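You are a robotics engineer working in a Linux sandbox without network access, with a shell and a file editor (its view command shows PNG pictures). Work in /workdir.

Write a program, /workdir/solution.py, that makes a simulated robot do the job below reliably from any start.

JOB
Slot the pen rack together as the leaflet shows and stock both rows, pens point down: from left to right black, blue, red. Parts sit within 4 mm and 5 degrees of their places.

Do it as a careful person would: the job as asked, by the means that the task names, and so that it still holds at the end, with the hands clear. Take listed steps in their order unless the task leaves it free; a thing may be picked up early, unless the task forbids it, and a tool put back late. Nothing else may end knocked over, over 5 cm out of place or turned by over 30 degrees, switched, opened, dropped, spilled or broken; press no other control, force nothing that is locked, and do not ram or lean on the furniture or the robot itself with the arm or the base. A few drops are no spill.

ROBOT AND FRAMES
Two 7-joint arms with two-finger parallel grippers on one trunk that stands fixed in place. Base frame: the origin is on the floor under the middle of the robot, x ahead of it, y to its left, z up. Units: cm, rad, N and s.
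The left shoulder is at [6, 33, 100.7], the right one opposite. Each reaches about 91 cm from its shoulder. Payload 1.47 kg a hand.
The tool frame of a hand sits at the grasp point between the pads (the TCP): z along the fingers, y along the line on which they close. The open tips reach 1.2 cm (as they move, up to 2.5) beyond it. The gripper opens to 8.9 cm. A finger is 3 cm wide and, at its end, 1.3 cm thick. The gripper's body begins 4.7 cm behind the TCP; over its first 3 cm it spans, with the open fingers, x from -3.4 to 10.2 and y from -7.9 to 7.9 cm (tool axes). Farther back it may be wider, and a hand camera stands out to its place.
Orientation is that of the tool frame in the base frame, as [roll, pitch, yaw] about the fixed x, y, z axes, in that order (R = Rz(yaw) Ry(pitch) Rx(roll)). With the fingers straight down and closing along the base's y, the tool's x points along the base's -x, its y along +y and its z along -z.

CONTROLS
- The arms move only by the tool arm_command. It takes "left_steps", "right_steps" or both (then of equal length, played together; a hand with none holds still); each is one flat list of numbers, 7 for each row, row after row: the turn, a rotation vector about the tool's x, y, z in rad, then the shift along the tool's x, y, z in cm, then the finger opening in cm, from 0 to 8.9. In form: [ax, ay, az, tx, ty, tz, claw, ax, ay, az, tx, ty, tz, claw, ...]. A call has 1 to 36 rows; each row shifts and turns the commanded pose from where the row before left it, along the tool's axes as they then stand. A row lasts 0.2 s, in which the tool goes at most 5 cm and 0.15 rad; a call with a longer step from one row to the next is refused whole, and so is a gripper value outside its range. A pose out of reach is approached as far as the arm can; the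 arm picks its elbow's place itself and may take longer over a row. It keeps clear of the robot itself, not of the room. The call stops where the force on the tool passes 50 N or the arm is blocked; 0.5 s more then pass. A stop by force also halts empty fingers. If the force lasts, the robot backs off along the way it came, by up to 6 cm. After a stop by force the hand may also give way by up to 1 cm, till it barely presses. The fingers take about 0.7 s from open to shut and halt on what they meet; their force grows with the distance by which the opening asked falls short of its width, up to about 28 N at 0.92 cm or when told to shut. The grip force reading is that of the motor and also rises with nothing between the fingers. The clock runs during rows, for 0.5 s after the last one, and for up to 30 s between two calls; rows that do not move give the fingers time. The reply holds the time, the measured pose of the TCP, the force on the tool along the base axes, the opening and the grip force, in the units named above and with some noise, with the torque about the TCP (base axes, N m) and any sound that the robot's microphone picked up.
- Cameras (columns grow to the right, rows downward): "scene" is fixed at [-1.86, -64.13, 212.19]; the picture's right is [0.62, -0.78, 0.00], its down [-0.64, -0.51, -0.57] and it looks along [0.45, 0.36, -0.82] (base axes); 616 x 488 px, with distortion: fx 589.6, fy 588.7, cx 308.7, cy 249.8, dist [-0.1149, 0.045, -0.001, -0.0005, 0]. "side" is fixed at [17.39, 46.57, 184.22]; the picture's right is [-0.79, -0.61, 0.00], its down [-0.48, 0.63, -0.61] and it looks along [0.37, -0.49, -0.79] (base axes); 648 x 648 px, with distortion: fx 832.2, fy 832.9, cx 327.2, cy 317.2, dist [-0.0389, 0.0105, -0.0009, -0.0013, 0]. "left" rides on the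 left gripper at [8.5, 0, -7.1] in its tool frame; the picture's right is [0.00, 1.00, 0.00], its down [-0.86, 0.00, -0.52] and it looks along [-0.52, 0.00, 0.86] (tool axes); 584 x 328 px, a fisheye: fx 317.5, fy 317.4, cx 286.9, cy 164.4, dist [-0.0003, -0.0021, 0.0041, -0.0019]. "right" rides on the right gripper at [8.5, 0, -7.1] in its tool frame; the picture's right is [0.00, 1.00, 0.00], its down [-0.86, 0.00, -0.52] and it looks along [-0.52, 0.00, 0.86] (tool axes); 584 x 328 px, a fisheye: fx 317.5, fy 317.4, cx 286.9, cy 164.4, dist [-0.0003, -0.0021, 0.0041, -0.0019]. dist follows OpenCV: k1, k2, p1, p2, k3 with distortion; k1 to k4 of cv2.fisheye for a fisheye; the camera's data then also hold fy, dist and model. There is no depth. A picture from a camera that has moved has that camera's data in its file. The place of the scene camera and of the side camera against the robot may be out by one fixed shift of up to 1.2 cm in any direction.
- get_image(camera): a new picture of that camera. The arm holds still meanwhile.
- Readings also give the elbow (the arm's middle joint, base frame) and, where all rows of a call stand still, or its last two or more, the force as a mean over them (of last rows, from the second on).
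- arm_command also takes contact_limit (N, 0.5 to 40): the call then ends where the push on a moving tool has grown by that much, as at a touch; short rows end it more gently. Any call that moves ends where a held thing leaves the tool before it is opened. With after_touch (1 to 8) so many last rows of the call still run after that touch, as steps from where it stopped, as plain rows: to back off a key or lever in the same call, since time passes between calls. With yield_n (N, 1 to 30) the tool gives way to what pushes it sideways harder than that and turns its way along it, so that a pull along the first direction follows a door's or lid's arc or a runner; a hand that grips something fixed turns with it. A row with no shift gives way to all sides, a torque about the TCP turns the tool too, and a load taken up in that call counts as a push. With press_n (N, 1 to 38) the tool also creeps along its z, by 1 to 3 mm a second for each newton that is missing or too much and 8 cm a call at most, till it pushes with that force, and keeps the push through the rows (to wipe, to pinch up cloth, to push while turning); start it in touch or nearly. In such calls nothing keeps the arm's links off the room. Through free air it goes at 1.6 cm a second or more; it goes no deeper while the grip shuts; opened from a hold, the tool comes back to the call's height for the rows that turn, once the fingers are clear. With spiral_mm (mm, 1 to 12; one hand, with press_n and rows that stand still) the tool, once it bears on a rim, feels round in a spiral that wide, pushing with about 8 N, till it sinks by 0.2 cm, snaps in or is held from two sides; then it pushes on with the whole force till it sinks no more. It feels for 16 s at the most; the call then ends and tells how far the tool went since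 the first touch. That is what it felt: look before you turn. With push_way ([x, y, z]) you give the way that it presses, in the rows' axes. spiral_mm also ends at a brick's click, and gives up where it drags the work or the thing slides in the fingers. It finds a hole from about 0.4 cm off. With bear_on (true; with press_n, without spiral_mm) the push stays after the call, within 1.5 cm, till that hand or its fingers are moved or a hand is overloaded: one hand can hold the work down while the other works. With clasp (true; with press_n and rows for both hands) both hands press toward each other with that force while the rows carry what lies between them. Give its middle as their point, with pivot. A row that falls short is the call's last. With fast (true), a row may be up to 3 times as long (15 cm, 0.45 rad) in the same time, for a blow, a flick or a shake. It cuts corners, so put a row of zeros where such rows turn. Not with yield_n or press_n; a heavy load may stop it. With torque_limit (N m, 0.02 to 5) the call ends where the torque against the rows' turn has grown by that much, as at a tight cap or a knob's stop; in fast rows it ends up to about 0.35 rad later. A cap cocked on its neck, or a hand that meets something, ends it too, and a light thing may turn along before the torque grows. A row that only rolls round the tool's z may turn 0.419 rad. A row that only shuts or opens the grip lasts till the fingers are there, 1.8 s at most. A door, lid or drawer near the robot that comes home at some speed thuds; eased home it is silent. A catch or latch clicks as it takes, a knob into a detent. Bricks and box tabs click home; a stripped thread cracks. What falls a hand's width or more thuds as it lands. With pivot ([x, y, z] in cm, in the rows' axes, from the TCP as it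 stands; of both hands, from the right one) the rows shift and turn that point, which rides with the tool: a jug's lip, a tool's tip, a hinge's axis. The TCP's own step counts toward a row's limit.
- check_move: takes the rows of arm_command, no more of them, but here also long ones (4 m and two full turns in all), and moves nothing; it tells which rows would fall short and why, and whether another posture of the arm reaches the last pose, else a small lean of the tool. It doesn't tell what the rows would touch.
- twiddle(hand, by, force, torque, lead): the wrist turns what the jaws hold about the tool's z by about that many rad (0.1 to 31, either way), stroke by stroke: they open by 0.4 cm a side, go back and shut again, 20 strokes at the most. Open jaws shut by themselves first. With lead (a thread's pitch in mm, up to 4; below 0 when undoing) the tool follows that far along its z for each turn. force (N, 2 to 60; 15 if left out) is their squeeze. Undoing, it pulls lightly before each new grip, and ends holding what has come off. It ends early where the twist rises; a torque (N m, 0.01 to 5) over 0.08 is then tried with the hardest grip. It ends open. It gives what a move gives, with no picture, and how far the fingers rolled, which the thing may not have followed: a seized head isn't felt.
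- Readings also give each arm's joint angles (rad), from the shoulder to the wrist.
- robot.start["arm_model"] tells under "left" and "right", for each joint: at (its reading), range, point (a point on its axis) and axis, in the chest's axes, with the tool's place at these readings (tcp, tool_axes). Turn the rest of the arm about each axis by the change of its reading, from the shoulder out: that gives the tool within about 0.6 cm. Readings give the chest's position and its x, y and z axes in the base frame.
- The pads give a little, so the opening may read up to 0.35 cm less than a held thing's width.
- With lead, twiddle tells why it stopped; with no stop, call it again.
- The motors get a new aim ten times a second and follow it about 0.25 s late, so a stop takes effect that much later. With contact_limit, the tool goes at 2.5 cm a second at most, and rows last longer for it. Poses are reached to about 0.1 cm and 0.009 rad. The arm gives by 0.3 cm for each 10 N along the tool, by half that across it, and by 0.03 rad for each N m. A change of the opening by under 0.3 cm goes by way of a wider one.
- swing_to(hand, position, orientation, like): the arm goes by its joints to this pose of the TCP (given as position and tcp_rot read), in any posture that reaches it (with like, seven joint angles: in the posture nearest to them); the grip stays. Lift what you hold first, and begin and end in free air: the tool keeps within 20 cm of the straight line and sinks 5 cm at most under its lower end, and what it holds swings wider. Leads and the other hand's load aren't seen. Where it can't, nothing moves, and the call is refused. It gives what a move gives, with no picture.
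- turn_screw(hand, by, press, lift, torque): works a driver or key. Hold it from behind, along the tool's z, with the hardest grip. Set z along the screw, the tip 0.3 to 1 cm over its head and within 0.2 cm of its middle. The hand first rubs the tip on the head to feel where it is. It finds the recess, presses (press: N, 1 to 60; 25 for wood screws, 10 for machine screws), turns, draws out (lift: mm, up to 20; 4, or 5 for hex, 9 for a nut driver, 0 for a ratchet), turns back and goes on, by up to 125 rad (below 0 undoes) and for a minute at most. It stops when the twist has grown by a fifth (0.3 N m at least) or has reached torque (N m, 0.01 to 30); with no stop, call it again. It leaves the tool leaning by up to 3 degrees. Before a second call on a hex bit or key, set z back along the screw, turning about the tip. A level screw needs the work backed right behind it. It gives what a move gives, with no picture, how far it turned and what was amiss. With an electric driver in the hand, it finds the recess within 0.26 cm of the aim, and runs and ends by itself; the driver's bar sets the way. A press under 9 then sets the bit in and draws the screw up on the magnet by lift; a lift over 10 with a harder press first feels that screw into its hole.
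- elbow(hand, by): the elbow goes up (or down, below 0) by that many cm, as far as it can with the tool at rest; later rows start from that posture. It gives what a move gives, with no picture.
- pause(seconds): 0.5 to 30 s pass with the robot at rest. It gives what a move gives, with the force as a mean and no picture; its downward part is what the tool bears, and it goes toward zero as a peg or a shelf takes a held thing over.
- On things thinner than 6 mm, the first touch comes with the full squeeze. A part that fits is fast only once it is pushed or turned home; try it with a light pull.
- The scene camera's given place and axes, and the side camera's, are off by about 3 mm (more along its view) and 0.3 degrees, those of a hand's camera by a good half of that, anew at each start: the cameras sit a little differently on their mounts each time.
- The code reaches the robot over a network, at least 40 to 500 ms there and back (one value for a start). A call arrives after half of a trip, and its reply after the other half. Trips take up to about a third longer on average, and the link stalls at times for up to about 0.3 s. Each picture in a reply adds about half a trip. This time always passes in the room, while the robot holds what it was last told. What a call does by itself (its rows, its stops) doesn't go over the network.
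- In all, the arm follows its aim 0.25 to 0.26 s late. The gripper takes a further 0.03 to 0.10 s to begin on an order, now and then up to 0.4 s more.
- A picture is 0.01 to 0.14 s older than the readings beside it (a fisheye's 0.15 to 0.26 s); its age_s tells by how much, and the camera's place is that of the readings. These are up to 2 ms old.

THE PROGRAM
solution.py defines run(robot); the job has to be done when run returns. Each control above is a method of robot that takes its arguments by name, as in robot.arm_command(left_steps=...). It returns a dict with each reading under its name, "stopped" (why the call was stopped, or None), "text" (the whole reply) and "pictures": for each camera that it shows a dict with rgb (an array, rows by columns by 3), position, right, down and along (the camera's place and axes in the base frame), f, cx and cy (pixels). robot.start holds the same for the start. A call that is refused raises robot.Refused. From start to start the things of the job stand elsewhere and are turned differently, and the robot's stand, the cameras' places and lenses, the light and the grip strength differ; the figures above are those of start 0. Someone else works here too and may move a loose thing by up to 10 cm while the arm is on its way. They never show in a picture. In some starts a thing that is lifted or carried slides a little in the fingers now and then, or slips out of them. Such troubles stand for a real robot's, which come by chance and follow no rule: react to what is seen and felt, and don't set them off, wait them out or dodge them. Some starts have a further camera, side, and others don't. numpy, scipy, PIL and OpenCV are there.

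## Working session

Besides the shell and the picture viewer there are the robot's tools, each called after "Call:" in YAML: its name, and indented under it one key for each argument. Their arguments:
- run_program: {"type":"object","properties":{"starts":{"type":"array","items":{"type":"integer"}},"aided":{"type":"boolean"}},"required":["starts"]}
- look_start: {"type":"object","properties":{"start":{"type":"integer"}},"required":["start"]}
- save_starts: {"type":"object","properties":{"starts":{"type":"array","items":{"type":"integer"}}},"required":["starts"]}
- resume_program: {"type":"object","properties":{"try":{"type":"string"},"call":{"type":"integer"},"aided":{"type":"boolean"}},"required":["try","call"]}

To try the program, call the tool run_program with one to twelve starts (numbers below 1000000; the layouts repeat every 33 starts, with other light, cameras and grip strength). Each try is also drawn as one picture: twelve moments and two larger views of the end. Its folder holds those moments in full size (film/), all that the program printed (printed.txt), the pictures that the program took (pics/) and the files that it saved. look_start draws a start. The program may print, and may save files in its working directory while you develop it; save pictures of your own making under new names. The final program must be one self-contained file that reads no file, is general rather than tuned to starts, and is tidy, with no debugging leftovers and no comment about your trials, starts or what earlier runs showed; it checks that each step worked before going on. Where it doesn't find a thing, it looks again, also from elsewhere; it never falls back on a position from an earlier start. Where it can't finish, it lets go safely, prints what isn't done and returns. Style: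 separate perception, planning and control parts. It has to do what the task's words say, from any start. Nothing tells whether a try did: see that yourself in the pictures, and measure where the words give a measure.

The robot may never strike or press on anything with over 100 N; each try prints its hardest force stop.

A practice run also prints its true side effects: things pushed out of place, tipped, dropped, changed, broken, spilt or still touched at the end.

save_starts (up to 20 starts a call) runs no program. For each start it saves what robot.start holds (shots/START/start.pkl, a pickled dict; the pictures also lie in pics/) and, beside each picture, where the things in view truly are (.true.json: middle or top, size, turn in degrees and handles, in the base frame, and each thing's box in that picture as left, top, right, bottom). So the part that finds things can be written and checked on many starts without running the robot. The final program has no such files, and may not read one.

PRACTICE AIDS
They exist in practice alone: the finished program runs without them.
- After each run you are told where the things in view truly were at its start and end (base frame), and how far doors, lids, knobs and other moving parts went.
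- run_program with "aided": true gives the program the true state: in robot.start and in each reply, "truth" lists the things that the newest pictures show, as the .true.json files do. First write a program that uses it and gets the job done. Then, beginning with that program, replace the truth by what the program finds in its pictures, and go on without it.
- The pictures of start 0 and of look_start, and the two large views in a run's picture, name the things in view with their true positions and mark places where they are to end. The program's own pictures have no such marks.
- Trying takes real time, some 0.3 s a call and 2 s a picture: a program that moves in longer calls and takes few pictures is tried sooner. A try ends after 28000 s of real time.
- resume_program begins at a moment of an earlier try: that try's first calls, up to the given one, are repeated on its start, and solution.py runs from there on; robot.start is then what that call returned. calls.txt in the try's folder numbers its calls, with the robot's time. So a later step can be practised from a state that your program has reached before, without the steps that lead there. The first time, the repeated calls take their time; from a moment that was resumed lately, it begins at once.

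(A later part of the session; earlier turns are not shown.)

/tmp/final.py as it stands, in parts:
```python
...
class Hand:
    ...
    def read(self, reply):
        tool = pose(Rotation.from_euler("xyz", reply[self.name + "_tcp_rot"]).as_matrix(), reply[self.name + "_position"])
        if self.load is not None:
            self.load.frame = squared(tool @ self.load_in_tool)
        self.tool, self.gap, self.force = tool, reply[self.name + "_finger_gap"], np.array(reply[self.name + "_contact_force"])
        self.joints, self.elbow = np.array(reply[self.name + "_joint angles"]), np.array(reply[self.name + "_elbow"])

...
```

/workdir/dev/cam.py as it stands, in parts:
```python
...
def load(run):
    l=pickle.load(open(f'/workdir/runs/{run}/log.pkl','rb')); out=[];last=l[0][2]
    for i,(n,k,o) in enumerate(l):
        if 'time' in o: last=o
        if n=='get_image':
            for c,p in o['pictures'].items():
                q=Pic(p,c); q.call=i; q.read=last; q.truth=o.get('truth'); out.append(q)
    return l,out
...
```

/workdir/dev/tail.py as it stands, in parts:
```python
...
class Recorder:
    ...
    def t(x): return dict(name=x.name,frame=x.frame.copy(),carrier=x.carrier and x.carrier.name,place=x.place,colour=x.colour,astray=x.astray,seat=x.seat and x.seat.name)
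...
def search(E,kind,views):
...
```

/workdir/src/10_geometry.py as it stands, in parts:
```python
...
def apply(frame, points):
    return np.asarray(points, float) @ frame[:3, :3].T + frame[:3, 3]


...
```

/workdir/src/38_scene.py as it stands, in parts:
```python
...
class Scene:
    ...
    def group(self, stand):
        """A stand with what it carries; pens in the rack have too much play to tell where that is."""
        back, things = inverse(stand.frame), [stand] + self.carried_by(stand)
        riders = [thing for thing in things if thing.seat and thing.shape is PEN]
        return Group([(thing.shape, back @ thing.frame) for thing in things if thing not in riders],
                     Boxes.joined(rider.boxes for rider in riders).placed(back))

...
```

```bash
cd /workdir; diff <(sed '/development harness/,$d' runs/027_start64/solution.py) <(sed '/development harness/,$d' runs/029_start79/solution.py) | grep -v "^[<>] *$" | grep -v "^---" | cut -c1-170 | grep -v "STEPS\[\|_SEATS" | head -230
```

```text
128,136d127
< def slant(vector):
<     """Angle in degrees between a direction and straight up."""
<     return math.degrees(math.acos(np.clip(unit(vector)[2], -1, 1)))
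< def wrap(degrees):
<     return (degrees + 180) % 360 - 180
447,448c438,439
< def sits(shape, frame, target, lean=5):
<     """Whether a part is all the way down at a place in a stand; a pen has play in its hole."""
> def sits(shape, frame, target, lean=6):
>     """Whether a part is all the way down at a place in a stand; the rack may lean, and a pen has play in its hole."""
450c441,444
<     return (abs(offset) < ((0.9, 0.9, 0.6) if shape is PEN else (0.4, 0.6, 0.35))).all() and max(abs(angles)) < (18 if shape is PEN else lean)
>     return (abs(offset) < ((0.9, 0.9, 0.6) if shape is PEN else (0.4, 0.8, 0.35))).all() and max(abs(angles)) < (18 if shape is PEN else lean)
> ASIDE, TIP = np.eye(6)[1], -np.eye(6)[3]      # small motions to the left: a shift, and a turn about the foot
458c452
<     and is clear of the rack at the height clear.
>     and is clear of the rack at the height clear. The sway is how the part moves as the side panels lean to the left.
461,463c455,457
<     def __init__(self, name, shape, frame, ends, guides, entry, clear=None, colour=None):
<         self.name, self.shape, self.frame, self.ends, self.guides = name, shape, frame, np.array(ends, float), guides
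<         self.entry, self.clear, self.colour = entry, clear or entry, colour
>     def __init__(self, name, shape, frame, sway, ends, guides, entry, clear=None, colour=None):
>         self.name, self.shape, self.frame, self.sway, self.ends = name, shape, frame, sway, np.array(ends, float)
>         self.guides, self.entry, self.clear, self.colour = guides, entry, clear or entry, colour
470c464
<     sides = [Seat(f"{name} side panel", SIDE, shift(0, y, GROOVE_FLOOR), corners, [None, None], SLAB_TOP - GROOVE_FLOOR)
>     sides = [Seat(f"{name} side panel", SIDE, shift(0, y, GROOVE_FLOOR), TIP, corners, [None, None], SLAB_TOP - GROOVE_FLOOR)
472,474c466,468
<     plates = [Seat(f"{name} hole plate", PLATE, shift(x, 0, GROOVE_FLOOR + z + SHEET / 2), slots - SHEET / 2 * Z, sides, TAB_HEIGHT)
<               for name, x, z in zip(("front", "back"), ROW_X, SHOULDER_Z)]
<     header = Seat("header", HEADER, shift(FORK_X, 0, GROOVE_FLOOR + FORK_FLOOR - NOTCH_DEPTH), slots, sides,
>     plates = [Seat(f"{name} hole plate", PLATE, shift(x, 0, GROOVE_FLOOR + z + SHEET / 2), (z + SHEET / 2) * ASIDE,
>                    slots - SHEET / 2 * Z, sides, TAB_HEIGHT) for name, x, z in zip(("front", "back"), ROW_X, SHOULDER_Z)]
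>     header = Seat("header", HEADER, shift(FORK_X, 0, GROOVE_FLOOR + FORK_FLOOR - NOTCH_DEPTH), FORK_FLOOR * ASIDE, slots, sides,
479,480c473,474
<         pens += [Seat(f"{colour} pen of the {name} row", PEN, shift(x, y, top - POCKET_DEPTH), [PEN_POINT * Z], [plate],
<                       depth - PEN_POINT, depth, colour) for colour, y in zip(COLOURS, COLUMN_Y)]
>         pens += [Seat(f"{colour} pen of the {name} row", PEN, shift(x, y, top - POCKET_DEPTH), plate.sway[1] / depth * TIP,
>                       [PEN_POINT * Z], [plate], depth - PEN_POINT, depth, colour) for colour, y in zip(COLOURS, COLUMN_Y)]
485a480
559c554
<     """A camera at one place, with the robot's parts that block its sight, and the picture if one was taken."""
>     """A camera at one place, the robot's parts that block its sight, the picture if one was taken, and a part that it cannot measure."""
561,562c556,557
<     def __init__(self, camera, given, blocked, rgb=None):
<         self.camera, self.given, self.blocked = camera, given, blocked
>     def __init__(self, camera, given, blocked, rgb=None, blind_to=None):
>         self.camera, self.given, self.blocked, self.blind_to = camera, given, blocked, blind_to
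669c664
<     """Shapes that move as one, each with its pose in the axes of the group."""
>     """Shapes that move as one, each with its pose in the axes of the group, and boxes that ride along and only hide them."""
671,673c666,667
<     def __init__(self, members):
<         self.members = members
<         self.boxes = Boxes.joined(shape.boxes.placed(offset) for shape, offset in members)
>     def __init__(self, members, riders):
>         self.members, self.riders = members, riders
680c674
<     filled, outlines = [member.boxes.placed(frame @ offset) for member, offset in shape.members], []
>     filled, outlines = [member.boxes.placed(frame @ offset) for member, offset in shape.members] + [shape.riders.placed(frame)], []
720d713
<         self.latest = np.concatenate([each for each, outline in zip(met, self.outlines) if outline.view is views[-1]])
758a752,753
779c774,775
<           PLATE: np.array([0.12, 0.35, 0.06, 0.006, 0.015, 0.012]), PEN: np.array([0.2, 0.2, 0.1, 0.065, 0.065, 1e-4])}
>           PLATE: np.array([0.12, 0.35, 0.06, 0.006, 0.015, 0.012]), PEN: np.array([0.2, 0.2, 0.1, 0.09, 0.09, 1e-4])}
> TIPPED = 0.062                                                   # how far the side panels can lean in their grooves
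1141a1138,1139
>         if self.seat is not None and self.shape is PEN:      # it leans into a corner of its hole
>             return SEATED[PEN], self.expected @ shift(0, 0, 3.0) @ spin(Z, 45)
1199c1197,1201
<         return Group([(thing.shape, inverse(stand.frame) @ thing.frame) for thing in [stand] + self.carried_by(stand)])
>         """A stand with what it carries; pens in the rack have too much play to tell where that is."""
>         back, things = inverse(stand.frame), [stand] + self.carried_by(stand)
>         riders = [thing for thing in things if thing.seat and thing.shape is PEN]
>         return Group([(thing.shape, back @ thing.frame) for thing in things if thing not in riders],
>                      Boxes.joined(rider.boxes for rider in riders).placed(back))
1216a1219,1226
>     def top_plate(self):
>     def shear_at(self, frame):
>         """How far the side panels lean to the left, in rad, under the top plate at a pose."""
>         return (inverse(self.base.frame) @ frame)[1, 3] / self.top_plate.seat.sway[1]
>     @property
1218,1219c1228
<         """How far the back plate is off to the left, with the side panels leaning under it."""
>         return 0.0 if self.top_plate is None else self.shear_at(self.top_plate.frame)
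1221,1223c1230,1237
<     def leans(self, part):
<         """Whether a part in the rack is too crooked: a pen in its hole, or the header along with the side panels."""
<         return slant(part.frame[:3, 2]) > 4.9 if part.shape is PEN else part.shape is HEADER and abs(self.shear) > 0.3
>     @property
>     def crooked(self):
>         """Whether the rack leans so far that its header is out of place."""
>         return self.part_in(HEADER_SEAT) is not None and abs(self.shear) * FORK_FLOOR > 0.33
>     def swayed(self, part, shear):
>         """The pose that a part should have in the rack as that leans."""
>         return self.home(part.seat) @ as_frame(shear * part.seat.sway) @ inverse(part.seat.frame) @ part.place
1254a1269
>         self.follow_shear(views)
1336c1351
<             if sits(part.shape, part.frame, stand.frame @ place, 5 if seat else 10):
>             if sits(part.shape, part.frame, stand.frame @ place, 6 if seat else 10):
1355c1370
<         note('measure', thing.name, rpy(fit.frame), 'd', tw(inverse(thing.frame) @ fit.frame), fit.hits, fit.count, round(fit.support, 2), 'last', fit.latest.sum(), len
>         note('measure', thing.name, rpy(fit.frame), 'd', tw(inverse(thing.frame) @ fit.frame), fit.hits, fit.count, round(fit.support, 2))
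1390a1406,1421
>     def follow_shear(self, views):
>         """If the top plate has jumped to one side, either the base has slid or the side panels have tipped with all that they carry."""
>         if self.top_plate is None:
>             return
>         plate, base = self.top_plate, self.base
>         fit = best_of(Fit(PLATE, plate.expected, views, SEATED[PLATE], self.boxes(plate), start=shear * plate.seat.sway)
>                       for shear in (0.0, TIPPED, -TIPPED))
>         shear, jump = self.shear_at(fit.frame), (inverse(base.frame) @ (fit.frame - plate.frame))[1, 3]
>         if fit.support > SEEN and abs(jump) > 0.22:
>             stayed, slid = (Fit(BASE, base.frame @ shift(0, far), views, UNMOVED / 2, self.boxes(base), reaches=(2,)) for far in (0, jump))
>             note('JUMP', round(jump, 2), round(shear, 3), stayed.hits, stayed.count, slid.hits, slid.count)
>             if slid.evidence > stayed.evidence:
>                 return self.relocate(base, slid.frame)
>             for part in self.carried_by(base):
>                 part.frame = self.swayed(part, shear)
1392a1424
>         self.follow_shear(views)
1395c1427
1413c1445
<             carried = Group(group.members[1:]).boxes.placed(whole.frame)
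>             carried = Boxes.joined(part.boxes for part in self.carried_by(thing)).placed(whole.frame @ inverse(thing.frame))
1419,1423c1451,1454
<         """A part in a hand, in a stand or astray; side panels under a plate lean as far as the plate is off to one side."""
<         if part.shape is SIDE and part.seat and plates:
<             _, aside, height = (inverse(self.base.frame) @ plates[-1].frame)[:3, 3]
<             guess, spread = guess @ spin(X, math.degrees(-aside / (height - GROOVE_FLOOR))), spread * LINKED
>         """A part in a hand, in a stand or astray."""
>         guess, (spread, axes) = part.expected, part.doubt
>         if part.seat is not None and self.top_plate not in (None, part):
>             guess, spread = self.swayed(part, self.shear), spread * (LINKED if part.shape is SIDE else 1)
1425a1457
>         views = [view for view in views if view.blind_to is not part]
1965c1997
1973c2005
1996c2028
2008c2040
2165,2168c2197,2199
<         blocked = [hand.boxes(0.1) for hand in (self, self.other)]
<         if self.load is not None and self.load.shape is PEN and self.load.grasp.regular:      # seen end on, it tells nothing sure
<             blocked.append(self.load.boxes.grown(0.2))
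<         return View(self.camera, moved(camera_pose(picture), self.camera_offset), Boxes.joined(blocked), picture["rgb"])
>         end_on = self.load if self.load is not None and self.load.shape is PEN and self.load.grasp.regular else None
>         blocked = [hand.boxes(0.1) for hand in (self, self.other)] + ([] if end_on is None else [end_on.boxes.grown(0.2)])
>         return View(self.camera, moved(camera_pose(picture), self.camera_offset), Boxes.joined(blocked), picture["rgb"], end_on)
2477c2508
<     def square_up(self, header):
>     def square_up(self):
2479,2481c2510,2512
<         home, side = self.scene.home(header.seat), np.sign(self.scene.shear)
<         hand, tool = plan_nudge(self.arms.hands, home, side, self.scene.obstacles(header))
<         beside = moved(tool, RISE[HEADER] * side * home[:3, 1])
>         home, side = self.scene.home(HEADER_SEAT), np.sign(self.scene.shear)
>         hand, tool = plan_nudge(self.arms.hands, home, side, self.scene.obstacles(self.scene.part_in(HEADER_SEAT)))
>         beside, near, goal = (moved(tool, far * side * home[:3, 1]) for far in (RISE[HEADER], 1.2, 0.08))
2483c2514,2515
<         self.arms.park(hand.other)
>         for each in (hand.other, hand):
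>             self.arms.park(each)
2486c2518,2519
<         hand.feel(tool, limit=2.0, step=0.1)
>         hand.settle(near, rounds=3)
>         hand.feel(goal, limit=2.0, step=0.1)
2488,2501d2520
<         note('SQUARED', self.scene.shear)
<     def stand_up(self, transfer):
<         """Take hold of a pen that leans in the rack and set it upright in the middle of its pocket, without taking it out."""
<         hand, pen, seat = transfer.hand, transfer.part, transfer.part.seat
<         note('STANDUP', seat.name, slant(pen.frame[:3, 2]))
<         self.arms.park(hand.other)
<         self.grip(transfer)
<         hand.take_hold(pen, transfer.grasp, transfer.frame)
<         hand.errand, pen.seat = seat, None
<         Insertion(self.eyes, hand, seat).set_straight()
<         self.release(hand)
<         pen.lodge(self.scene.base, seat.frame, seat)
2564c2583
<         """Try to get the leading end into its opening."""
>         """Try to get the leading end into its opening; returns whether it went in untouched."""
2575c2594
<         hand.feel(inside, limit=2.0, step=0.1 if seat.shape is PEN else 0.07)
>         touched = hand.feel(inside, limit=2.0, step=0.1 if seat.shape is PEN else 0.07)
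2576a2596
>         return not touched
2586,2587c2606,2607
<         """Look before each move, and end when the part has been pushed home."""
<         probes, pushes = [0] * len(self.ends), 0
>         """Look before each move, unless a pen has just found its hole, and end when the part has been pushed home."""
>         probes, pushes, sure = [0] * len(self.ends), 0, False
2589,2590c2609,2611
<             self.watch(anew=attempt % 7 == 6)
<             depths = self.depths
>             if not sure:
>                 self.watch(anew=attempt % 7 == 6)
>             depths, sure = self.depths, False
2601c2622
<                 self.peck(depths, lead, probes[lead])
>                 sure = self.peck(depths, lead, probes[lead]) and self.seat.shape is PEN
2607,2610c2628,2631
<     @contextlib.contextmanager
<     def watched(self):
<         """Keep the way down free of the other hand, and let that one find a place to look from."""
<         self.hand.reserved = self.hand.boxes(0.5).swept((self.home - self.part.frame)[2, 3] * Z).grown(0.5)
>     def carry_out(self):
>         """The way down is kept free while the other hand finds a place to look from."""
>         hand = self.hand
>         hand.reserved = hand.boxes(0.5).swept((self.home - self.part.frame)[2, 3] * Z).grown(0.5)
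2613,2619c2634
<             yield
<         finally:
<             self.hand.reserved = Boxes()
<     def carry_out(self):
<         with self.watched():
<             hand, hover = self.hand, self.hand.tool_for(moved(self.home, self.seat.hover * Z))
>             hover = hand.tool_for(moved(self.home, self.seat.hover * Z))
2622,2628c2637,2638
<     def set_straight(self):
<         """For a part that is in its openings already."""
<         self.hand.feel(self.hand.tool_for(moved(self.home, 0.5 * Z)), step=0.1)
<         with self.watched():
<             self.hand.settle(self.hand.tool_for(moved(self.home, 0.5 * Z)), rounds=3)
<             self.push_home(self.pushes[0])
>         finally:
>             hand.reserved = Boxes()
```

```bash
cd /workdir; for r in 027_start64 027_start66 029_start74 029_start77; do echo $r; awk '/SEATED header/{f=1} f' runs/$r/notes.txt | grep -B7 "peck 0 0" | grep "measure pen\|peck" | cut -c1-150; done; awk '/SEATED header/{f=1} f' runs/027_start64/notes.txt | grep "measure pen " | head -12 | cut -c1-170
```

```text
027_start64
[297 548s] measure pen [62.56  5.75 85.16  0.32 -0.01 -0.28] d [-0.02  0.04  0.06  0.13 -0.26  0.  ] 56 66 0.79 last 56 66
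[301 559s] peck 0 0 [-0.01 -0.1  -0.55] [0.  0.1 0.3]
[332 611s] measure pen [62.46  2.08 85.1  -0.08  1.04 -0.03] d [-0.04 -0.03  0.   -0.22  0.64  0.  ] 71 80 0.84 last 71 80
[336 622s] peck 0 0 [ 0.08 -0.04 -0.73] [ 0.1 -0.1 -0.5]
[367 671s] measure pen [62.49 -1.6  85.11  0.09  0.32  0.18] d [-0.01  0.01 -0.   -0.03 -0.01  0.  ] 45 56 0.74 last 45 56
[371 682s] peck 0 0 [-0.01 -0.03 -0.64] [-0.2 -0.5 -1. ]
[402 738s] measure pen [ 57.    -1.61  81.65  -0.04  -0.2  -15.22] d [ 0.01  0.02  0.04  0.02 -0.01  0.  ] 55 61 0.83 last 55 61
[406 749s] peck 0 0 [ 0.04  0.02 -0.67] [ 0.   0.7 -0.3]
[451 839s] measure pen [ 57.12   2.    81.79   0.06  -0.41 -45.26] d [ 0.06  0.    0.    0.06 -0.49 -0.  ] 46 57 0.74 last 46 57
[455 853s] peck 0 0 [-0.04  0.01 -0.71] [-0.1 -0.3 -0.3]
[486 912s] measure pen [ 56.95   5.62  81.83  -0.13  -0.34 -45.  ] d [ 0.01 -0.03 -0.    0.1  -0.5  -0.  ] 42 56 0.69 last 42 56
[490 927s] peck 0 0 [ 0.09  0.01 -0.46] [-0.3 -0.6 -0.4]
027_start66
[331 536s] measure pen [67.7  -4.25 84.95  0.34  0.16  0.25] d [-0.    0.01 -0.03  0.16 -0.    0.  ] 49 55 0.82 last 49 55
[335 546s] peck 0 0 [-0.06  0.07 -0.37] [1.1 0.3 0.2]
[381 618s] measure pen [67.66 -8.02 85.03 -0.15 -0.02 -0.35] d [-0.06  0.05  0.05  0.11  0.12  0.  ] 62 83 0.7 last 62 83
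[385 628s] peck 0 0 [ 0.14  0.04 -0.68] [ 0.3  0.4 -0.5]
[416 673s] measure pen [ 67.55 -11.58  85.07  -0.02   0.03  14.98] d [-0.07 -0.04  0.    0.05  0.01 -0.  ] 55 76 0.68 last 55 76
[420 683s] peck 0 0 [ 0.03 -0.1  -0.47] [0.2 0.6 0.6]
[481 820s] measure pen [ 61.87 -11.6   81.62  -0.     0.33  44.68] d [-0.06  0.03 -0.03  0.12  0.32  0.  ] 69 84 0.78 last 69 84
[485 830s] peck 0 0 [ 0.06 -0.1  -0.5 ] [ 0.3  1.  -0.4]
[516 882s] measure pen [ 61.88  -7.91  81.45  -0.45   1.15 -59.84] d [-0.1   0.03  0.02 -0.44  1.12  0.01] 48 58 0.76 last 46 56
[520 892s] peck 0 0 [ 0.07  0.08 -0.62] [ 0.  -0.1 -0.5]
[555 949s] measure pen [ 62.08  -4.35  81.59   0.05  -0.48 -74.96] d [ 0.13 -0.   -0.05  0.05 -0.61 -0.  ] 44 64 0.64 last 44 64
[559 963s] peck 0 0 [ 0.04  0.09 -0.4 ] [0.  0.2 0. ]
029_start74
[348 588s] measure pen [62.53  5.65 85.17  0.13 -0.02 -0.18] d [ 0.    0.04 -0.    0.09 -0.22  0.  ] 63 66 0.89
[352 598s] peck 0 0 [-0.05 -0.06  0.07] [-0.4 -0.7  1.2]
[393 663s] measure pen [62.63  2.03 85.14 -0.23 -0.07 15.31] d [ 0.04 -0.02  0.01 -0.06  0.05  0.  ] 55 64 0.8
[397 673s] peck 0 0 [-0.04 -0.16  0.18] [ 0.2 -0.6  0.2]
[434 729s] measure pen [62.64 -1.76 85.1   0.04  0.27 15.  ] d [-0.03 -0.02 -0.01 -0.    0.18 -0.  ] 60 74 0.76
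[438 740s] peck 0 0 [-0.06  0.11 -0.46] [-0.2 -0.1  0.5]
[468 792s] measure pen [ 57.13  -1.82  81.57  -0.27   0.2  -14.7 ] d [-0.05  0.02  0.    0.02  0.13  0.  ] 58 71 0.76
[472 803s] peck 0 0 [ 0.16 -0.07 -0.61] [ 0.  -0.3 -0.4]
[501 849s] measure pen [ 57.07   2.12  81.77   0.32   0.07 -44.23] d [-0.01  0.07  0.04  0.09  0.25  0.  ] 49 55 0.82
[505 860s] peck 0 0 [-0.03  0.1  -0.5 ] [0.2 0.7 0.3]
[534 907s] measure pen [ 56.97   5.66  81.76   0.29  -0.02 -44.68] d [ 0.02  0.02  0.05  0.11 -0.15 -0.  ] 46 52 0.81
[538 918s] peck 0 0 [-0.11 -0.02 -0.71] [-0.4 -1.1 -1.1]
029_start77
[316 518s] measure pen [67.67 -4.4  85.21  0.15 -0.14 -0.53] d [-0.06  0.1   0.02  0.34 -0.02  0.  ] 63 83 0.72
[320 527s] peck 0 0 [-0.01 -0.05  0.08] [-0.1 -0.1  0.6]
[428 684s] measure pen [67.61 -8.16 85.12 -0.29  0.08 14.92] d [-0.07 -0.04 -0.08  0.01  0.12  0.  ] 70 74 0.89
[432 694s] peck 0 0 [-0.03 -0.05 -0.59] [-0.1 -0.1 -0.3]
[461 735s] measure pen [ 67.6  -11.74  85.1    0.04  -0.32   0.15] d [-0.09 -0.03  0.    0.06 -0.06 -0.  ] 46 56 0.75
[465 745s] peck 0 0 [-0.05  0.12 -0.6 ] [-0.1 -0.6 -0.3]
[496 801s] measure pen [ 62.05  -7.88  81.72  -0.12   0.19 179.97] d [ 0.03 -0.07  0.01 -0.14 -0.11  0.  ] 52 61 0.79
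[500 810s] peck 0 0 [-0.19 -0.06  0.04] [-0.1  0.   0.7]
[539 872s] measure pen [ 61.99  -4.37  81.73   0.05   0.1  -60.  ] d [-0.03 -0.    0.01 -0.02  0.07  0.  ] 45 62 0.67
[543 882s] peck 0 0 [-0.14  0.1  -0.62] [-1.6  0.2 -0.5]
[572 930s] measure pen [ 62.08 -11.68  81.62  -0.32  -0.2   45.37] d [ 0.07  0.01  0.04 -0.12 -0.41  0.  ] 48 54 0.81
[576 940s] peck 0 0 [-0.13 -0.01 -0.7 ] [1.  0.6 0.4]
[279 511s] measure pen block [ 60.43 -24.2   74.08  -0.07   0.12   5.15] d [ 0.02 -0.19  0.1  -0.05  0.1   0.28] 233 313 0.73 last 233 313
[279 511s] measure pen [ 63.12 -28.02  74.66  -0.07   0.15   5.15] d [-0.01 -0.06  0.05  0.04 -0.09  0.  ] 69 79 0.82 last 69 79
[284 522s] measure pen block [ 60.43 -24.02  74.     0.     0.01   4.88] d [ 0.02  0.18 -0.08  0.07 -0.11 -0.27] 445 763 0.58 last 314 446
[284 522s] measure pen [ 63.15 -27.97  74.64  -0.14   0.16   4.88] d [ 0.03 -0.12  0.06 -0.14  0.12 -0.  ] 131 160 0.79 last 62 80
[294 545s] measure pen [62.59  5.68 87.68  0.2  -0.61 -0.28] d [-0.04  0.04 -0.01  0.17 -0.53 -0.  ] 58 68 0.79 last 58 68
[297 548s] measure pen [62.56  5.75 85.16  0.32 -0.01 -0.28] d [-0.02  0.04  0.06  0.13 -0.26  0.  ] 56 66 0.79 last 56 66
[303 559s] measure pen [62.54  5.53 81.76 -0.31  0.08 -0.37] d [ 0.05  0.03 -0.06  0.13 -0.14  0.  ] 37 47 0.71 last 37 47
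[310 570s] measure pen [62.37  5.55 78.41 -2.41 -0.95 -0.25] d [-0.28  0.01 -0.02 -2.16 -0.91 -0.39] 69 126 0.53 last 46 69
[315 581s] measure pen block [ 60.47 -24.25  74.01   0.19   0.     4.68] d [ 0.03 -0.24  0.01  0.18 -0.   -0.2 ] 291 350 0.82 last 291 350
[315 581s] measure pen [ 58.39 -28.48  74.58  -0.11  -0.01   4.68] d [ 0.04 -0.02  0.03 -0.01 -0.15 -0.  ] 61 80 0.72 last 61 80
[319 586s] measure pen block [ 60.42 -24.08  73.98  -0.01  -0.     4.82] d [-0.04  0.17 -0.02 -0.2  -0.    0.14] 544 680 0.79 last 251 330
[319 586s] measure pen [ 58.39 -28.49  74.56  -0.13   0.03   4.82] d [ 0.03 -0.18 -0.02  0.17  0.04  0.  ] 130 160 0.79 last 68 80
```

```bash
cd /workdir; cat > dev/penerr.py <<'EOF'
"""errors of the held pen and its plate at the last look before the first peck"""
import sys,glob,re,pickle,numpy as np,gc
from scipy.spatial.transform import Rotation
np.set_printoptions(precision=2,suppress=True,linewidth=170)
def arr(l): return np.array(re.search(r'\] measure [a-z ]+\[([^\]]*)\]',l).group(1).split(),float)
for d in sorted(sum((glob.glob('/workdir/runs/'+g) for g in sys.argv[1:]),[])):
    N=open(d+'/notes.txt').read().split('\n'); L=pickle.load(open(d+'/log.pkl','rb')); print(d); pen=None; plates=[]; on=False
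    for l in N:
        if '] gripped' in l: gap=l.split()[3]
        if 'SEATED header' in l: on=True
        if 'measure pen [' in l: pen=arr(l); call=int(l[1:].split()[0]); sup=l.split(']')[-1]
        if 'measure hole plate' in l: plates=plates[-1:]+[arr(l)]
        if 'measure base' in l: base=arr(l)
        if on and 'peck 0 0' in l:
            T=L[call][2]['truth']; c=pen[:3]+Rotation.from_euler('xyz',pen[3:],degrees=True).apply([0,0,7.05])
            tp=min((t for t in T if t['name']=='click pen'),key=lambda t:np.linalg.norm(t['centre']-c)); p=min(plates,key=lambda p:abs(p[0]-c[0]))
            tq=min((t for t in T if t['name']=='hole plate'),key=lambda t:np.linalg.norm(t['centre']-p[:3]))
            cam=np.array(L[call][2]['pictures'][L[call][1]['camera']]['position'])
            print('  ',call,gap,'pen err',c-tp['centre'],'tilt',tp['tilt'],pen[3:5],'plate err',p[:3]-tq['centre'],'rel',(c-tp['centre']-p[:3]+tq['centre'])[:2],'cam',(cam-c).round(),sup,l.split('peck 0 0')[1].split(']')[0])
    del L; gc.collect()
EOF
python3 dev/penerr.py 027_start64 027_start66 027_start67 029_start74 029_start77 029_start80 029_start81 029_start76
```

```text
/workdir/runs/027_start64
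   297 1.04 pen err [0.16 0.01 0.01] tilt 0 [ 0.32 -0.01] plate err [0.   0.02 0.07] rel [ 0.16 -0.01] cam [-0. 25.  6.]  56 66 0.79 last 56 66  [-0.01 -0.1  -0.55
   332 1.02 pen err [-0.01  0.19  0.05] tilt 0 [-0.08  1.04] plate err [-0.01  0.14  0.13] rel [-0.    0.05] cam [-12.  21.   5.]  71 80 0.84 last 71 80  [ 0.08 -0.04 -0.73
   367 1.03 pen err [-0.17  0.09 -0.04] tilt 0 [0.09 0.32] plate err [ 0.   -0.05  0.06] rel [-0.17  0.14] cam [-1. 16. 19.]  45 56 0.74 last 45 56  [-0.01 -0.03 -0.64
   402 1.29 pen err [0.08 0.   0.1 ] tilt 0 [-0.04 -0.2 ] plate err [-0.05  0.02  0.02] rel [ 0.13 -0.02] cam [12. 17. 16.]  55 61 0.83 last 55 61  [ 0.04  0.02 -0.67
   451 1.05 pen err [ 0.08  0.03 -0.06] tilt 0 [ 0.06 -0.41] plate err [0.04 0.01 0.12] rel [0.04 0.02] cam [-2. 29.  6.]  46 57 0.74 last 46 57  [-0.04  0.01 -0.71
   486 1.05 pen err [-0.07  0.06 -0.02] tilt 1 [-0.13 -0.34] plate err [ 0.04 -0.02  0.08] rel [-0.11  0.08] cam [-3. 28.  7.]  42 56 0.69 last 42 56  [ 0.09  0.01 -0.46
/workdir/runs/027_start66
   331 1.3 pen err [ 0.12  0.11 -0.1 ] tilt 1 [0.34 0.16] plate err [0.03 0.06 0.04] rel [0.09 0.05] cam [ 7. 14. 15.]  49 55 0.82 last 49 55  [-0.06  0.07 -0.37
   381 1.15 pen err [ 0.16 -0.   -0.12] tilt 1 [-0.15 -0.02] plate err [0.   0.03 0.03] rel [ 0.16 -0.03] cam [ 5. 23.  5.]  62 83 0.7 last 62 83  [ 0.14  0.04 -0.68
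   416 1.05 pen err [-0.05 -0.08  0.02] tilt 0 [-0.02  0.03] plate err [0.   0.08 0.05] rel [-0.05 -0.16] cam [  9. -24.   6.]  55 76 0.68 last 55 76  [ 0.03 -0.1  -0.47
   481 1.33 pen err [ 0.2   0.03 -0.03] tilt 0 [-0.    0.33] plate err [-0.01  0.01 -0.03] rel [0.21 0.02] cam [ 9. 20.  8.]  69 84 0.78 last 69 84  [ 0.06 -0.1  -0.5 
   516 1.03 pen err [ 0.2 -0.  -0.1] tilt 1 [-0.45  1.15] plate err [0.05 0.11 0.11] rel [ 0.15 -0.11] cam [ 6. 34.  9.]  48 58 0.76 last 46 56  [ 0.07  0.08 -0.62
   555 1.33 pen err [-0.14  0.01 -0.06] tilt 1 [ 0.05 -0.48] plate err [0.09 0.05 0.01] rel [-0.23 -0.04] cam [-21.  42.  12.]  44 64 0.64 last 44 64  [ 0.04  0.09 -0.4 
/workdir/runs/027_start67
   297 1.12 pen err [ 0.07 -0.02 -0.  ] tilt 0 [-0.03 -0.53] plate err [0.02 0.   0.08] rel [ 0.05 -0.02] cam [ 4. 21.  7.]  56 71 0.74 last 56 71  [-0.02 -0.09  0.04
   348 1.15 pen err [-0.03  0.14 -0.08] tilt 0 [0.2  0.41] plate err [ 0.05 -0.03  0.04] rel [-0.08  0.17] cam [ 7. 23.  6.]  36 49 0.67 last 36 49  [ 0.   -0.02 -0.63
   384 1.03 pen err [-0.05  0.01 -0.03] tilt 0 [-0.2 -0.1] plate err [0.02 0.05 0.03] rel [-0.07 -0.04] cam [  3. -25.   8.]  61 72 0.79 last 61 72  [-0.07  0.03 -0.75
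   420 1.31 pen err [-0.06 -0.17 -0.14] tilt 0 [-0.13 -0.49] plate err [ 0.01 -0.06  0.04] rel [-0.07 -0.11] cam [ 6. 19. 10.]  58 72 0.75 last 58 72  [ 0.05 -0.05 -0.71
   455 1.29 pen err [0.15 0.05 0.06] tilt 0 [-0.21  0.1 ] plate err [ 0.01 -0.06  0.08] rel [0.14 0.11] cam [10. 19.  7.]  68 70 0.91 last 68 70  [ 0.02  0.06 -0.7 
   490 1.24 pen err [-0.1   0.04 -0.12] tilt 1 [ 0.92 -0.07] plate err [-0.04 -0.06  0.  ] rel [-0.06  0.1 ] cam [  2. -16.  12.]  60 88 0.65 last 60 88  [ 0.03  0.04 -0.72
/workdir/runs/029_start74
   348 1.05 pen err [0.13 0.03 0.02] tilt 0 [ 0.13 -0.02] plate err [ 0.02 -0.05  0.06] rel [0.11 0.08] cam [ 2. 23.  6.]  63 66 0.89  [-0.05 -0.06  0.07
   393 1.03 pen err [0.01 0.06 0.09] tilt 0 [-0.23 -0.07] plate err [-0.05 -0.09  0.02] rel [0.06 0.15] cam [ 4. 15. 20.]  55 64 0.8  [-0.04 -0.16  0.18
   434 1.04 pen err [-0.13 -0.06 -0.05] tilt 0 [0.04 0.27] plate err [-0.05 -0.09  0.05] rel [-0.08  0.03] cam [  5. -26.  13.]  60 74 0.76  [-0.06  0.11 -0.46
   468 1.31 pen err [0.06 0.01 0.12] tilt 0 [-0.27  0.2 ] plate err [-0.04 -0.07  0.02] rel [0.1  0.08] cam [ 9. 13. 14.]  58 71 0.76  [ 0.16 -0.07 -0.61
   501 1.04 pen err [ 0.25 -0.01 -0.08] tilt 0 [0.32 0.07] plate err [-0.01 -0.01  0.04] rel [ 0.26 -0.  ] cam [ 6. 25.  6.]  49 55 0.82  [-0.03  0.1  -0.5 
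   534 1.03 pen err [-0.06  0.04  0.01] tilt 0 [ 0.29 -0.02] plate err [-0.05  0.    0.04] rel [-0.01  0.04] cam [14. 14. 13.]  46 52 0.81  [-0.11 -0.02 -0.71
/workdir/runs/029_start76
   326 1.1 pen err [-0.08  0.04  0.08] tilt 1 [-0.09  0.24] plate err [ 0.09 -0.01  0.09] rel [-0.17  0.05] cam [ 8. 18.  8.]  59 70 0.79  [ 0.04  0.03 -0.52
   374 1.07 pen err [-0.1  -0.04 -0.05] tilt 0 [-0.04 -0.09] plate err [ 0.05 -0.02  0.05] rel [-0.15 -0.02] cam [ 0. 25.  9.]  29 40 0.64  [-0.11  0.07 -0.59
   424 1.26 pen err [ 0.01  0.01 -0.02] tilt 0 [0.34 0.17] plate err [0.03 0.02 0.04] rel [-0.02 -0.01] cam [  7. -19.  11.]  55 64 0.8  [ 0.08 -0.01 -0.67
   457 1.34 pen err [0.15 0.15 0.09] tilt 1 [-0.08 -0.05] plate err [-0.03 -0.04  0.06] rel [0.18 0.19] cam [ 6. 24.  7.]  67 93 0.68  [0.01 0.04 0.14
   557 1.31 pen err [ 0.14  0.09 -0.03] tilt 1 [-0.34 -0.19] plate err [-0.02 -0.1   0.07] rel [0.16 0.19] cam [ 8. 24.  5.]  73 99 0.7  [-0.08  0.03  0.07
   594 1.04 pen err [-0.02  0.12 -0.03] tilt 0 [-0.21  0.42] plate err [ 0.04 -0.05  0.08] rel [-0.06  0.17] cam [11. 23.  6.]  42 55 0.7  [ 0.01  0.06 -0.49
/workdir/runs/029_start77
   316 1.29 pen err [ 0.15 -0.02 -0.04] tilt 1 [ 0.15 -0.14] plate err [ 0.05 -0.14  0.04] rel [0.1  0.12] cam [-13.  23.   7.]  63 83 0.72  [-0.01 -0.05  0.08
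   428 1.08 pen err [-0.09  0.08 -0.03] tilt 1 [-0.29  0.08] plate err [ 0.04 -0.09  0.06] rel [-0.13  0.17] cam [ 5. 19. 13.]  70 74 0.89  [-0.03 -0.05 -0.59
   461 1.28 pen err [-0.04  0.05 -0.05] tilt 0 [ 0.04 -0.32] plate err [ 0.04 -0.09  0.1 ] rel [-0.08  0.14] cam [ -3. -23.   5.]  46 56 0.75  [-0.05  0.12 -0.6 
   496 1.03 pen err [-0.07  0.11 -0.03] tilt 0 [-0.12  0.19] plate err [ 0.03 -0.03  0.08] rel [-0.1   0.14] cam [ 3. 22.  5.]  52 61 0.79  [-0.19 -0.06  0.04
   539 1.02 pen err [-0.11  0.22 -0.02] tilt 1 [0.05 0.1 ] plate err [-0.02 -0.03  0.11] rel [-0.09  0.25] cam [-6. 31.  7.]  45 62 0.67  [-0.14  0.1  -0.62
   572 1.03 pen err [ 0.13  0.03 -0.03] tilt 1 [-0.32 -0.2 ] plate err [ 0.   -0.06  0.06] rel [0.13 0.09] cam [10. 16. 12.]  48 54 0.81  [-0.13 -0.01 -0.7 
/workdir/runs/029_start80
   321 1.05 pen err [-0.08  0.04 -0.06] tilt 0 [ 0.18 -0.16] plate err [-0.05  0.02  0.06] rel [-0.03  0.02] cam [ 6. 23.  6.]  56 74 0.71  [ 0.    0.08 -0.46
   354 1.07 pen err [-0.04 -0.11 -0.07] tilt 1 [-0.32  0.16] plate err [-0.03 -0.06  0.04] rel [-0.01 -0.05] cam [ 4. 18. 21.]  45 52 0.79  [ 0.03 -0.09 -0.51
   387 1.25 pen err [-0.11 -0.15  0.02] tilt 0 [-0.13  0.37] plate err [-0.06 -0.02  0.03] rel [-0.05 -0.13] cam [ 10. -22.  10.]  65 73 0.83  [ 0.03 -0.07  0.17
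   441 1.32 pen err [0.04 0.17 0.01] tilt 1 [-0.32 -0.04] plate err [-0.03 -0.05  0.02] rel [0.07 0.22] cam [ 8. 20.  5.]  60 67 0.83  [ 0.    0.1  -0.68
   474 1.04 pen err [ 0.12 -0.14  0.03] tilt 1 [-0.03  0.  ] plate err [-0.08 -0.09  0.01] rel [ 0.2  -0.05] cam [14. 15.  8.]  49 58 0.78  [-0.03  0.11  0.17
   511 1.04 pen err [ 0.05  0.16 -0.09] tilt 0 [0.07 0.61] plate err [-0.1  -0.1  -0.07] rel [0.15 0.26] cam [17. 22. 12.]  45 55 0.75  [-0.03 -0.02 -0.66
/workdir/runs/029_start81
   311 1.02 pen err [ 0.2  -0.07 -0.07] tilt 0 [0.27 0.19] plate err [0.08 0.06 0.05] rel [ 0.12 -0.13] cam [ 8. 18. 15.]  68 70 0.91  [ 0.13 -0.01 -0.51
   344 1.05 pen err [-0.08  0.1   0.01] tilt 0 [0.07 0.94] plate err [0.04 0.08 0.08] rel [-0.12  0.02] cam [-12.  20.   5.]  61 78 0.73  [-0.01  0.02 -0.81
   377 1.29 pen err [-0.06 -0.05 -0.1 ] tilt 1 [ 0.18 -0.2 ] plate err [ 0.    0.08 -0.03] rel [-0.06 -0.13] cam [ 11. -23.   7.]  60 71 0.79  [ 0.01  0.02 -0.68
   411 1.31 pen err [-0.1  -0.19 -0.15] tilt 1 [ 0.01 -0.14] plate err [-0.02  0.08  0.04] rel [-0.08 -0.27] cam [ 7. 17. 10.]  57 68 0.78  [-0.01  0.08 -0.05
   520 1.07 pen err [ 0.18  0.   -0.02] tilt 0 [ 0.25 -0.51] plate err [0.01 0.06 0.06] rel [ 0.17 -0.06] cam [ 9. 15. 11.]  47 51 0.84  [-0.05  0.05 -0.71
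   555 1.06 pen err [-0.09  0.02  0.02] tilt 0 [-0.31 -0.  ] plate err [-0.03  0.13  0.19] rel [-0.06 -0.11] cam [-19.  20.  10.]  58 85 0.64  [-0.06 -0.01 -0.48
```

```bash
cd /workdir; grep -c "seen end on" runs/02[3-7]_start*/solution.py | awk -F_ '{print $1, $NF}' | sed 's/start[0-9]*.solution.py//' | sort | uniq -c; grep -h "IN_HAND = " -A1 runs/025_start21/solution.py runs/026_start50/solution.py | grep PEN | cut -c1-200; python3 - <<'EOF'
import pickle,numpy as np,glob
L=pickle.load(open('/workdir/runs/029_start79/log.pkl','rb'))
T=L[0][2]['truth']; b=[t for t in T if t['name']=='pen block']
for i in range(1,60):
    if 'truth' in L[i][2]:
        b=[t for t in L[i][2]['truth'] if t['name']=='pen block']
        if b: T=L[i][2]['truth']; break
print(b)
for t in T:
    if t['name']=='click pen': print(t)
EOF
```

```text
     12 runs/023 :1
      6 runs/024 :1
     12 runs/025 :1
     12 runs/026 :1
     10 runs/027 :1
           PLATE: np.array([0.2, 0.04, 0.2, 0.012, 0.1, 0.012]), PEN: np.array([0.3, 0.1, 0.4, 0.01, 0.1, 0.01])}      # tool's axes
           PLATE: np.array([0.2, 0.04, 0.2, 0.012, 0.1, 0.012]), PEN: np.array([0.12, 0.1, 0.4, 0.01, 0.025, 0.01])}   # pinch's axes
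[{'name': 'pen block', 'centre': [63.1, -21.1, 76.5], 'size': [12.5, 9.0, 5.0], 'yaw': -88.0, 'tilt': 0, 'foot_top_z': [74.0, 79.0]}]
{'name': 'click pen', 'centre': [60.6, -17.1, 81.7], 'size': [1.3, 1.1, 14.2], 'yaw': -88.0, 'tilt': 0, 'foot_top_z': [74.6, 88.8]}
{'name': 'click pen', 'centre': [60.8, -21.2, 81.7], 'size': [1.3, 1.1, 14.2], 'yaw': -18.0, 'tilt': 0, 'foot_top_z': [74.6, 88.8]}
{'name': 'click pen', 'centre': [60.9, -25.3, 81.7], 'size': [1.3, 1.1, 14.2], 'yaw': 52.0, 'tilt': 0, 'foot_top_z': [74.6, 88.8]}
{'name': 'click pen', 'centre': [65.3, -16.7, 81.7], 'size': [1.3, 1.1, 14.2], 'yaw': 122.0, 'tilt': 0, 'foot_top_z': [74.6, 88.8]}
{'name': 'click pen', 'centre': [65.4, -21.1, 81.7], 'size': [1.3, 1.1, 14.2], 'yaw': -168.0, 'tilt': 0, 'foot_top_z': [74.6, 88.8]}
{'name': 'click pen', 'centre': [65.6, -25.4, 81.7], 'size': [1.3, 1.1, 14.2], 'yaw': -98.0, 'tilt': 0, 'foot_top_z': [74.6, 88.8]}
```

```bash
cd /workdir; cat > dev/penerr.py <<'EOF'
"""errors of the held pen and its plate at the last look before the first peck"""
import sys,glob,re,pickle,numpy as np,gc
from scipy.spatial.transform import Rotation
np.set_printoptions(precision=2,suppress=True,linewidth=170)
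def arr(l): return np.array(re.search(r'\] measure [a-z ]+\[([^\]]*)\]',l).group(1).split(),float)
for g in sys.argv[1:]:
  R=[]
  for d in sorted(glob.glob('/workdir/runs/'+g)):
    try: N=open(d+'/notes.txt').read().split('\n'); L=pickle.load(open(d+'/log.pkl','rb'))
    except Exception: continue
    pen=None; plates=[]; on=False; first=True
    for l in N:
        if '] gripped' in l: gap=l.split()[3]; first=True; moves=[]
        if 'SEATED header' in l: on=True
        if 'measure pen [' in l: pen=arr(l); call=int(l[1:].split()[0])
        if 'measure hole plate' in l: plates=plates[-1:]+[arr(l)]
        if on and 'peck 0 0' in l and first:
            first=False
            T=L[call][2]['truth']; c=pen[:3]+Rotation.from_euler('xyz',pen[3:],degrees=True).apply([0,0,7.1])
            tp=min((t for t in T if t['name']=='click pen'),key=lambda t:np.linalg.norm(t['centre']-c)); p=min(plates,key=lambda p:abs(p[0]-c[0]))
            tq=min((t for t in T if t['name']=='hole plate'),key=lambda t:np.linalg.norm(t['centre']-p[:3]))
            y=np.radians(tp['yaw']); ax=tp['centre']-.1*np.array([np.cos(y),np.sin(y),0])
            pk=np.array(l.split('peck 0 0')[1].split(']')[0].strip(' [').split(),float)
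            R.append([*(c-ax),*(p[:3]-tq['centre']),*pk,float(gap)])
    del L; gc.collect()
  R=np.array(R); rel=R[:,:2]-R[:,3:5]; off=R[:,6:8]-rel; ok=R[:,8]<-.2
  print(g,len(R),'fail',(~ok).sum(),'pen',R[:,:3].mean(0),R[:,:3].std(0),'plate',R[:,3:6].mean(0),R[:,3:6].std(0),'rel',rel.mean(0),rel.std(0),'peck',R[:,6:8].mean(0),R[:,6:8].std(0))
  print(' fails',off[~ok].round(2).tolist()); print(' worst ok',off[ok][np.argsort(-np.linalg.norm(off[ok],axis=1))[:12]].round(2).tolist())
EOF
python3 dev/penerr.py '025*' '026*' '027*' '029*'
```

```text
025* 65 fail 0 pen [0.03 0.03 0.03] [0.07 0.09 0.06] plate [-0.02 -0.01  0.06] [0.04 0.04 0.04] rel [0.05 0.04] [0.06 0.1 ] peck [-0.   -0.01] [0.06 0.06]
 fails []
 worst ok [[-0.11, -0.39], [-0.29, -0.22], [-0.19, -0.17], [-0.18, -0.16], [-0.22, -0.1], [-0.2, 0.09], [0.04, -0.21], [-0.09, -0.19], [-0.2, -0.06], [0.04, 0.2], [-0.08, -0.18], [-0.19, -0.05]]
026* 37 fail 1 pen [0.01 0.03 0.02] [0.06 0.1  0.07] plate [-0.02 -0.04  0.04] [0.04 0.04 0.04] rel [0.03 0.06] [0.08 0.11] peck [-0.01 -0.01] [0.06 0.06]
 fails [[0.01, 0.06]]
 worst ok [[-0.15, -0.36], [-0.21, -0.29], [0.08, -0.3], [-0.27, -0.13], [-0.09, -0.25], [0.16, -0.21], [-0.23, -0.08], [-0.1, -0.2], [0.11, -0.19], [-0.2, 0.05], [0.11, -0.17], [-0.05, -0.19]]
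027* 57 fail 5 pen [ 0.03  0.01 -0.03] [0.08 0.08 0.36] plate [-0.   -0.02  0.05] [0.04 0.05 0.05] rel [0.03 0.03] [0.08 0.09] peck [ 0.01 -0.01] [0.09 0.07]
 fails [[0.01, -0.13], [-0.08, -0.26], [-0.22, 0.25], [0.09, -0.24], [0.13, -0.33]]
 worst ok [[-0.29, -0.09], [-0.28, 0.01], [-0.12, -0.24], [-0.19, -0.14], [-0.11, -0.21], [0.11, -0.2], [-0.23, -0.04], [0.15, -0.16], [-0.03, -0.21], [0.17, 0.12], [-0.14, -0.15], [-0.14, -0.11]]
029* 61 fail 19 pen [0.03 0.03 0.02] [0.05 0.09 0.07] plate [-0.01 -0.02  0.05] [0.04 0.06 0.05] rel [0.05 0.04] [0.07 0.1 ] peck [-0.02  0.  ] [0.09 0.08]
 fails [[-0.06, -0.18], [-0.2, -0.29], [0.2, -0.22], [-0.09, -0.18], [-0.09, -0.21], [-0.15, -0.19], [-0.02, -0.21], [-0.18, -0.22], [-0.18, -0.13], [-0.25, -0.01], [-0.02, -0.1], [-0.12, -0.27], [-0.1, -0.23], [0.07, 0.04], [-0.01, 0.11], [-0.18, 0.07], [0.01, 0.26], [-0.28, 0.07], [-0.34, 0.03]]
 worst ok [[-0.24, -0.16], [-0.21, -0.18], [-0.24, -0.02], [0.0, -0.23], [-0.0, 0.22], [-0.2, 0.06], [0.0, -0.2], [-0.18, 0.0], [-0.17, -0.06], [-0.17, -0.06], [-0.03, -0.16], [0.16, -0.03]]
```

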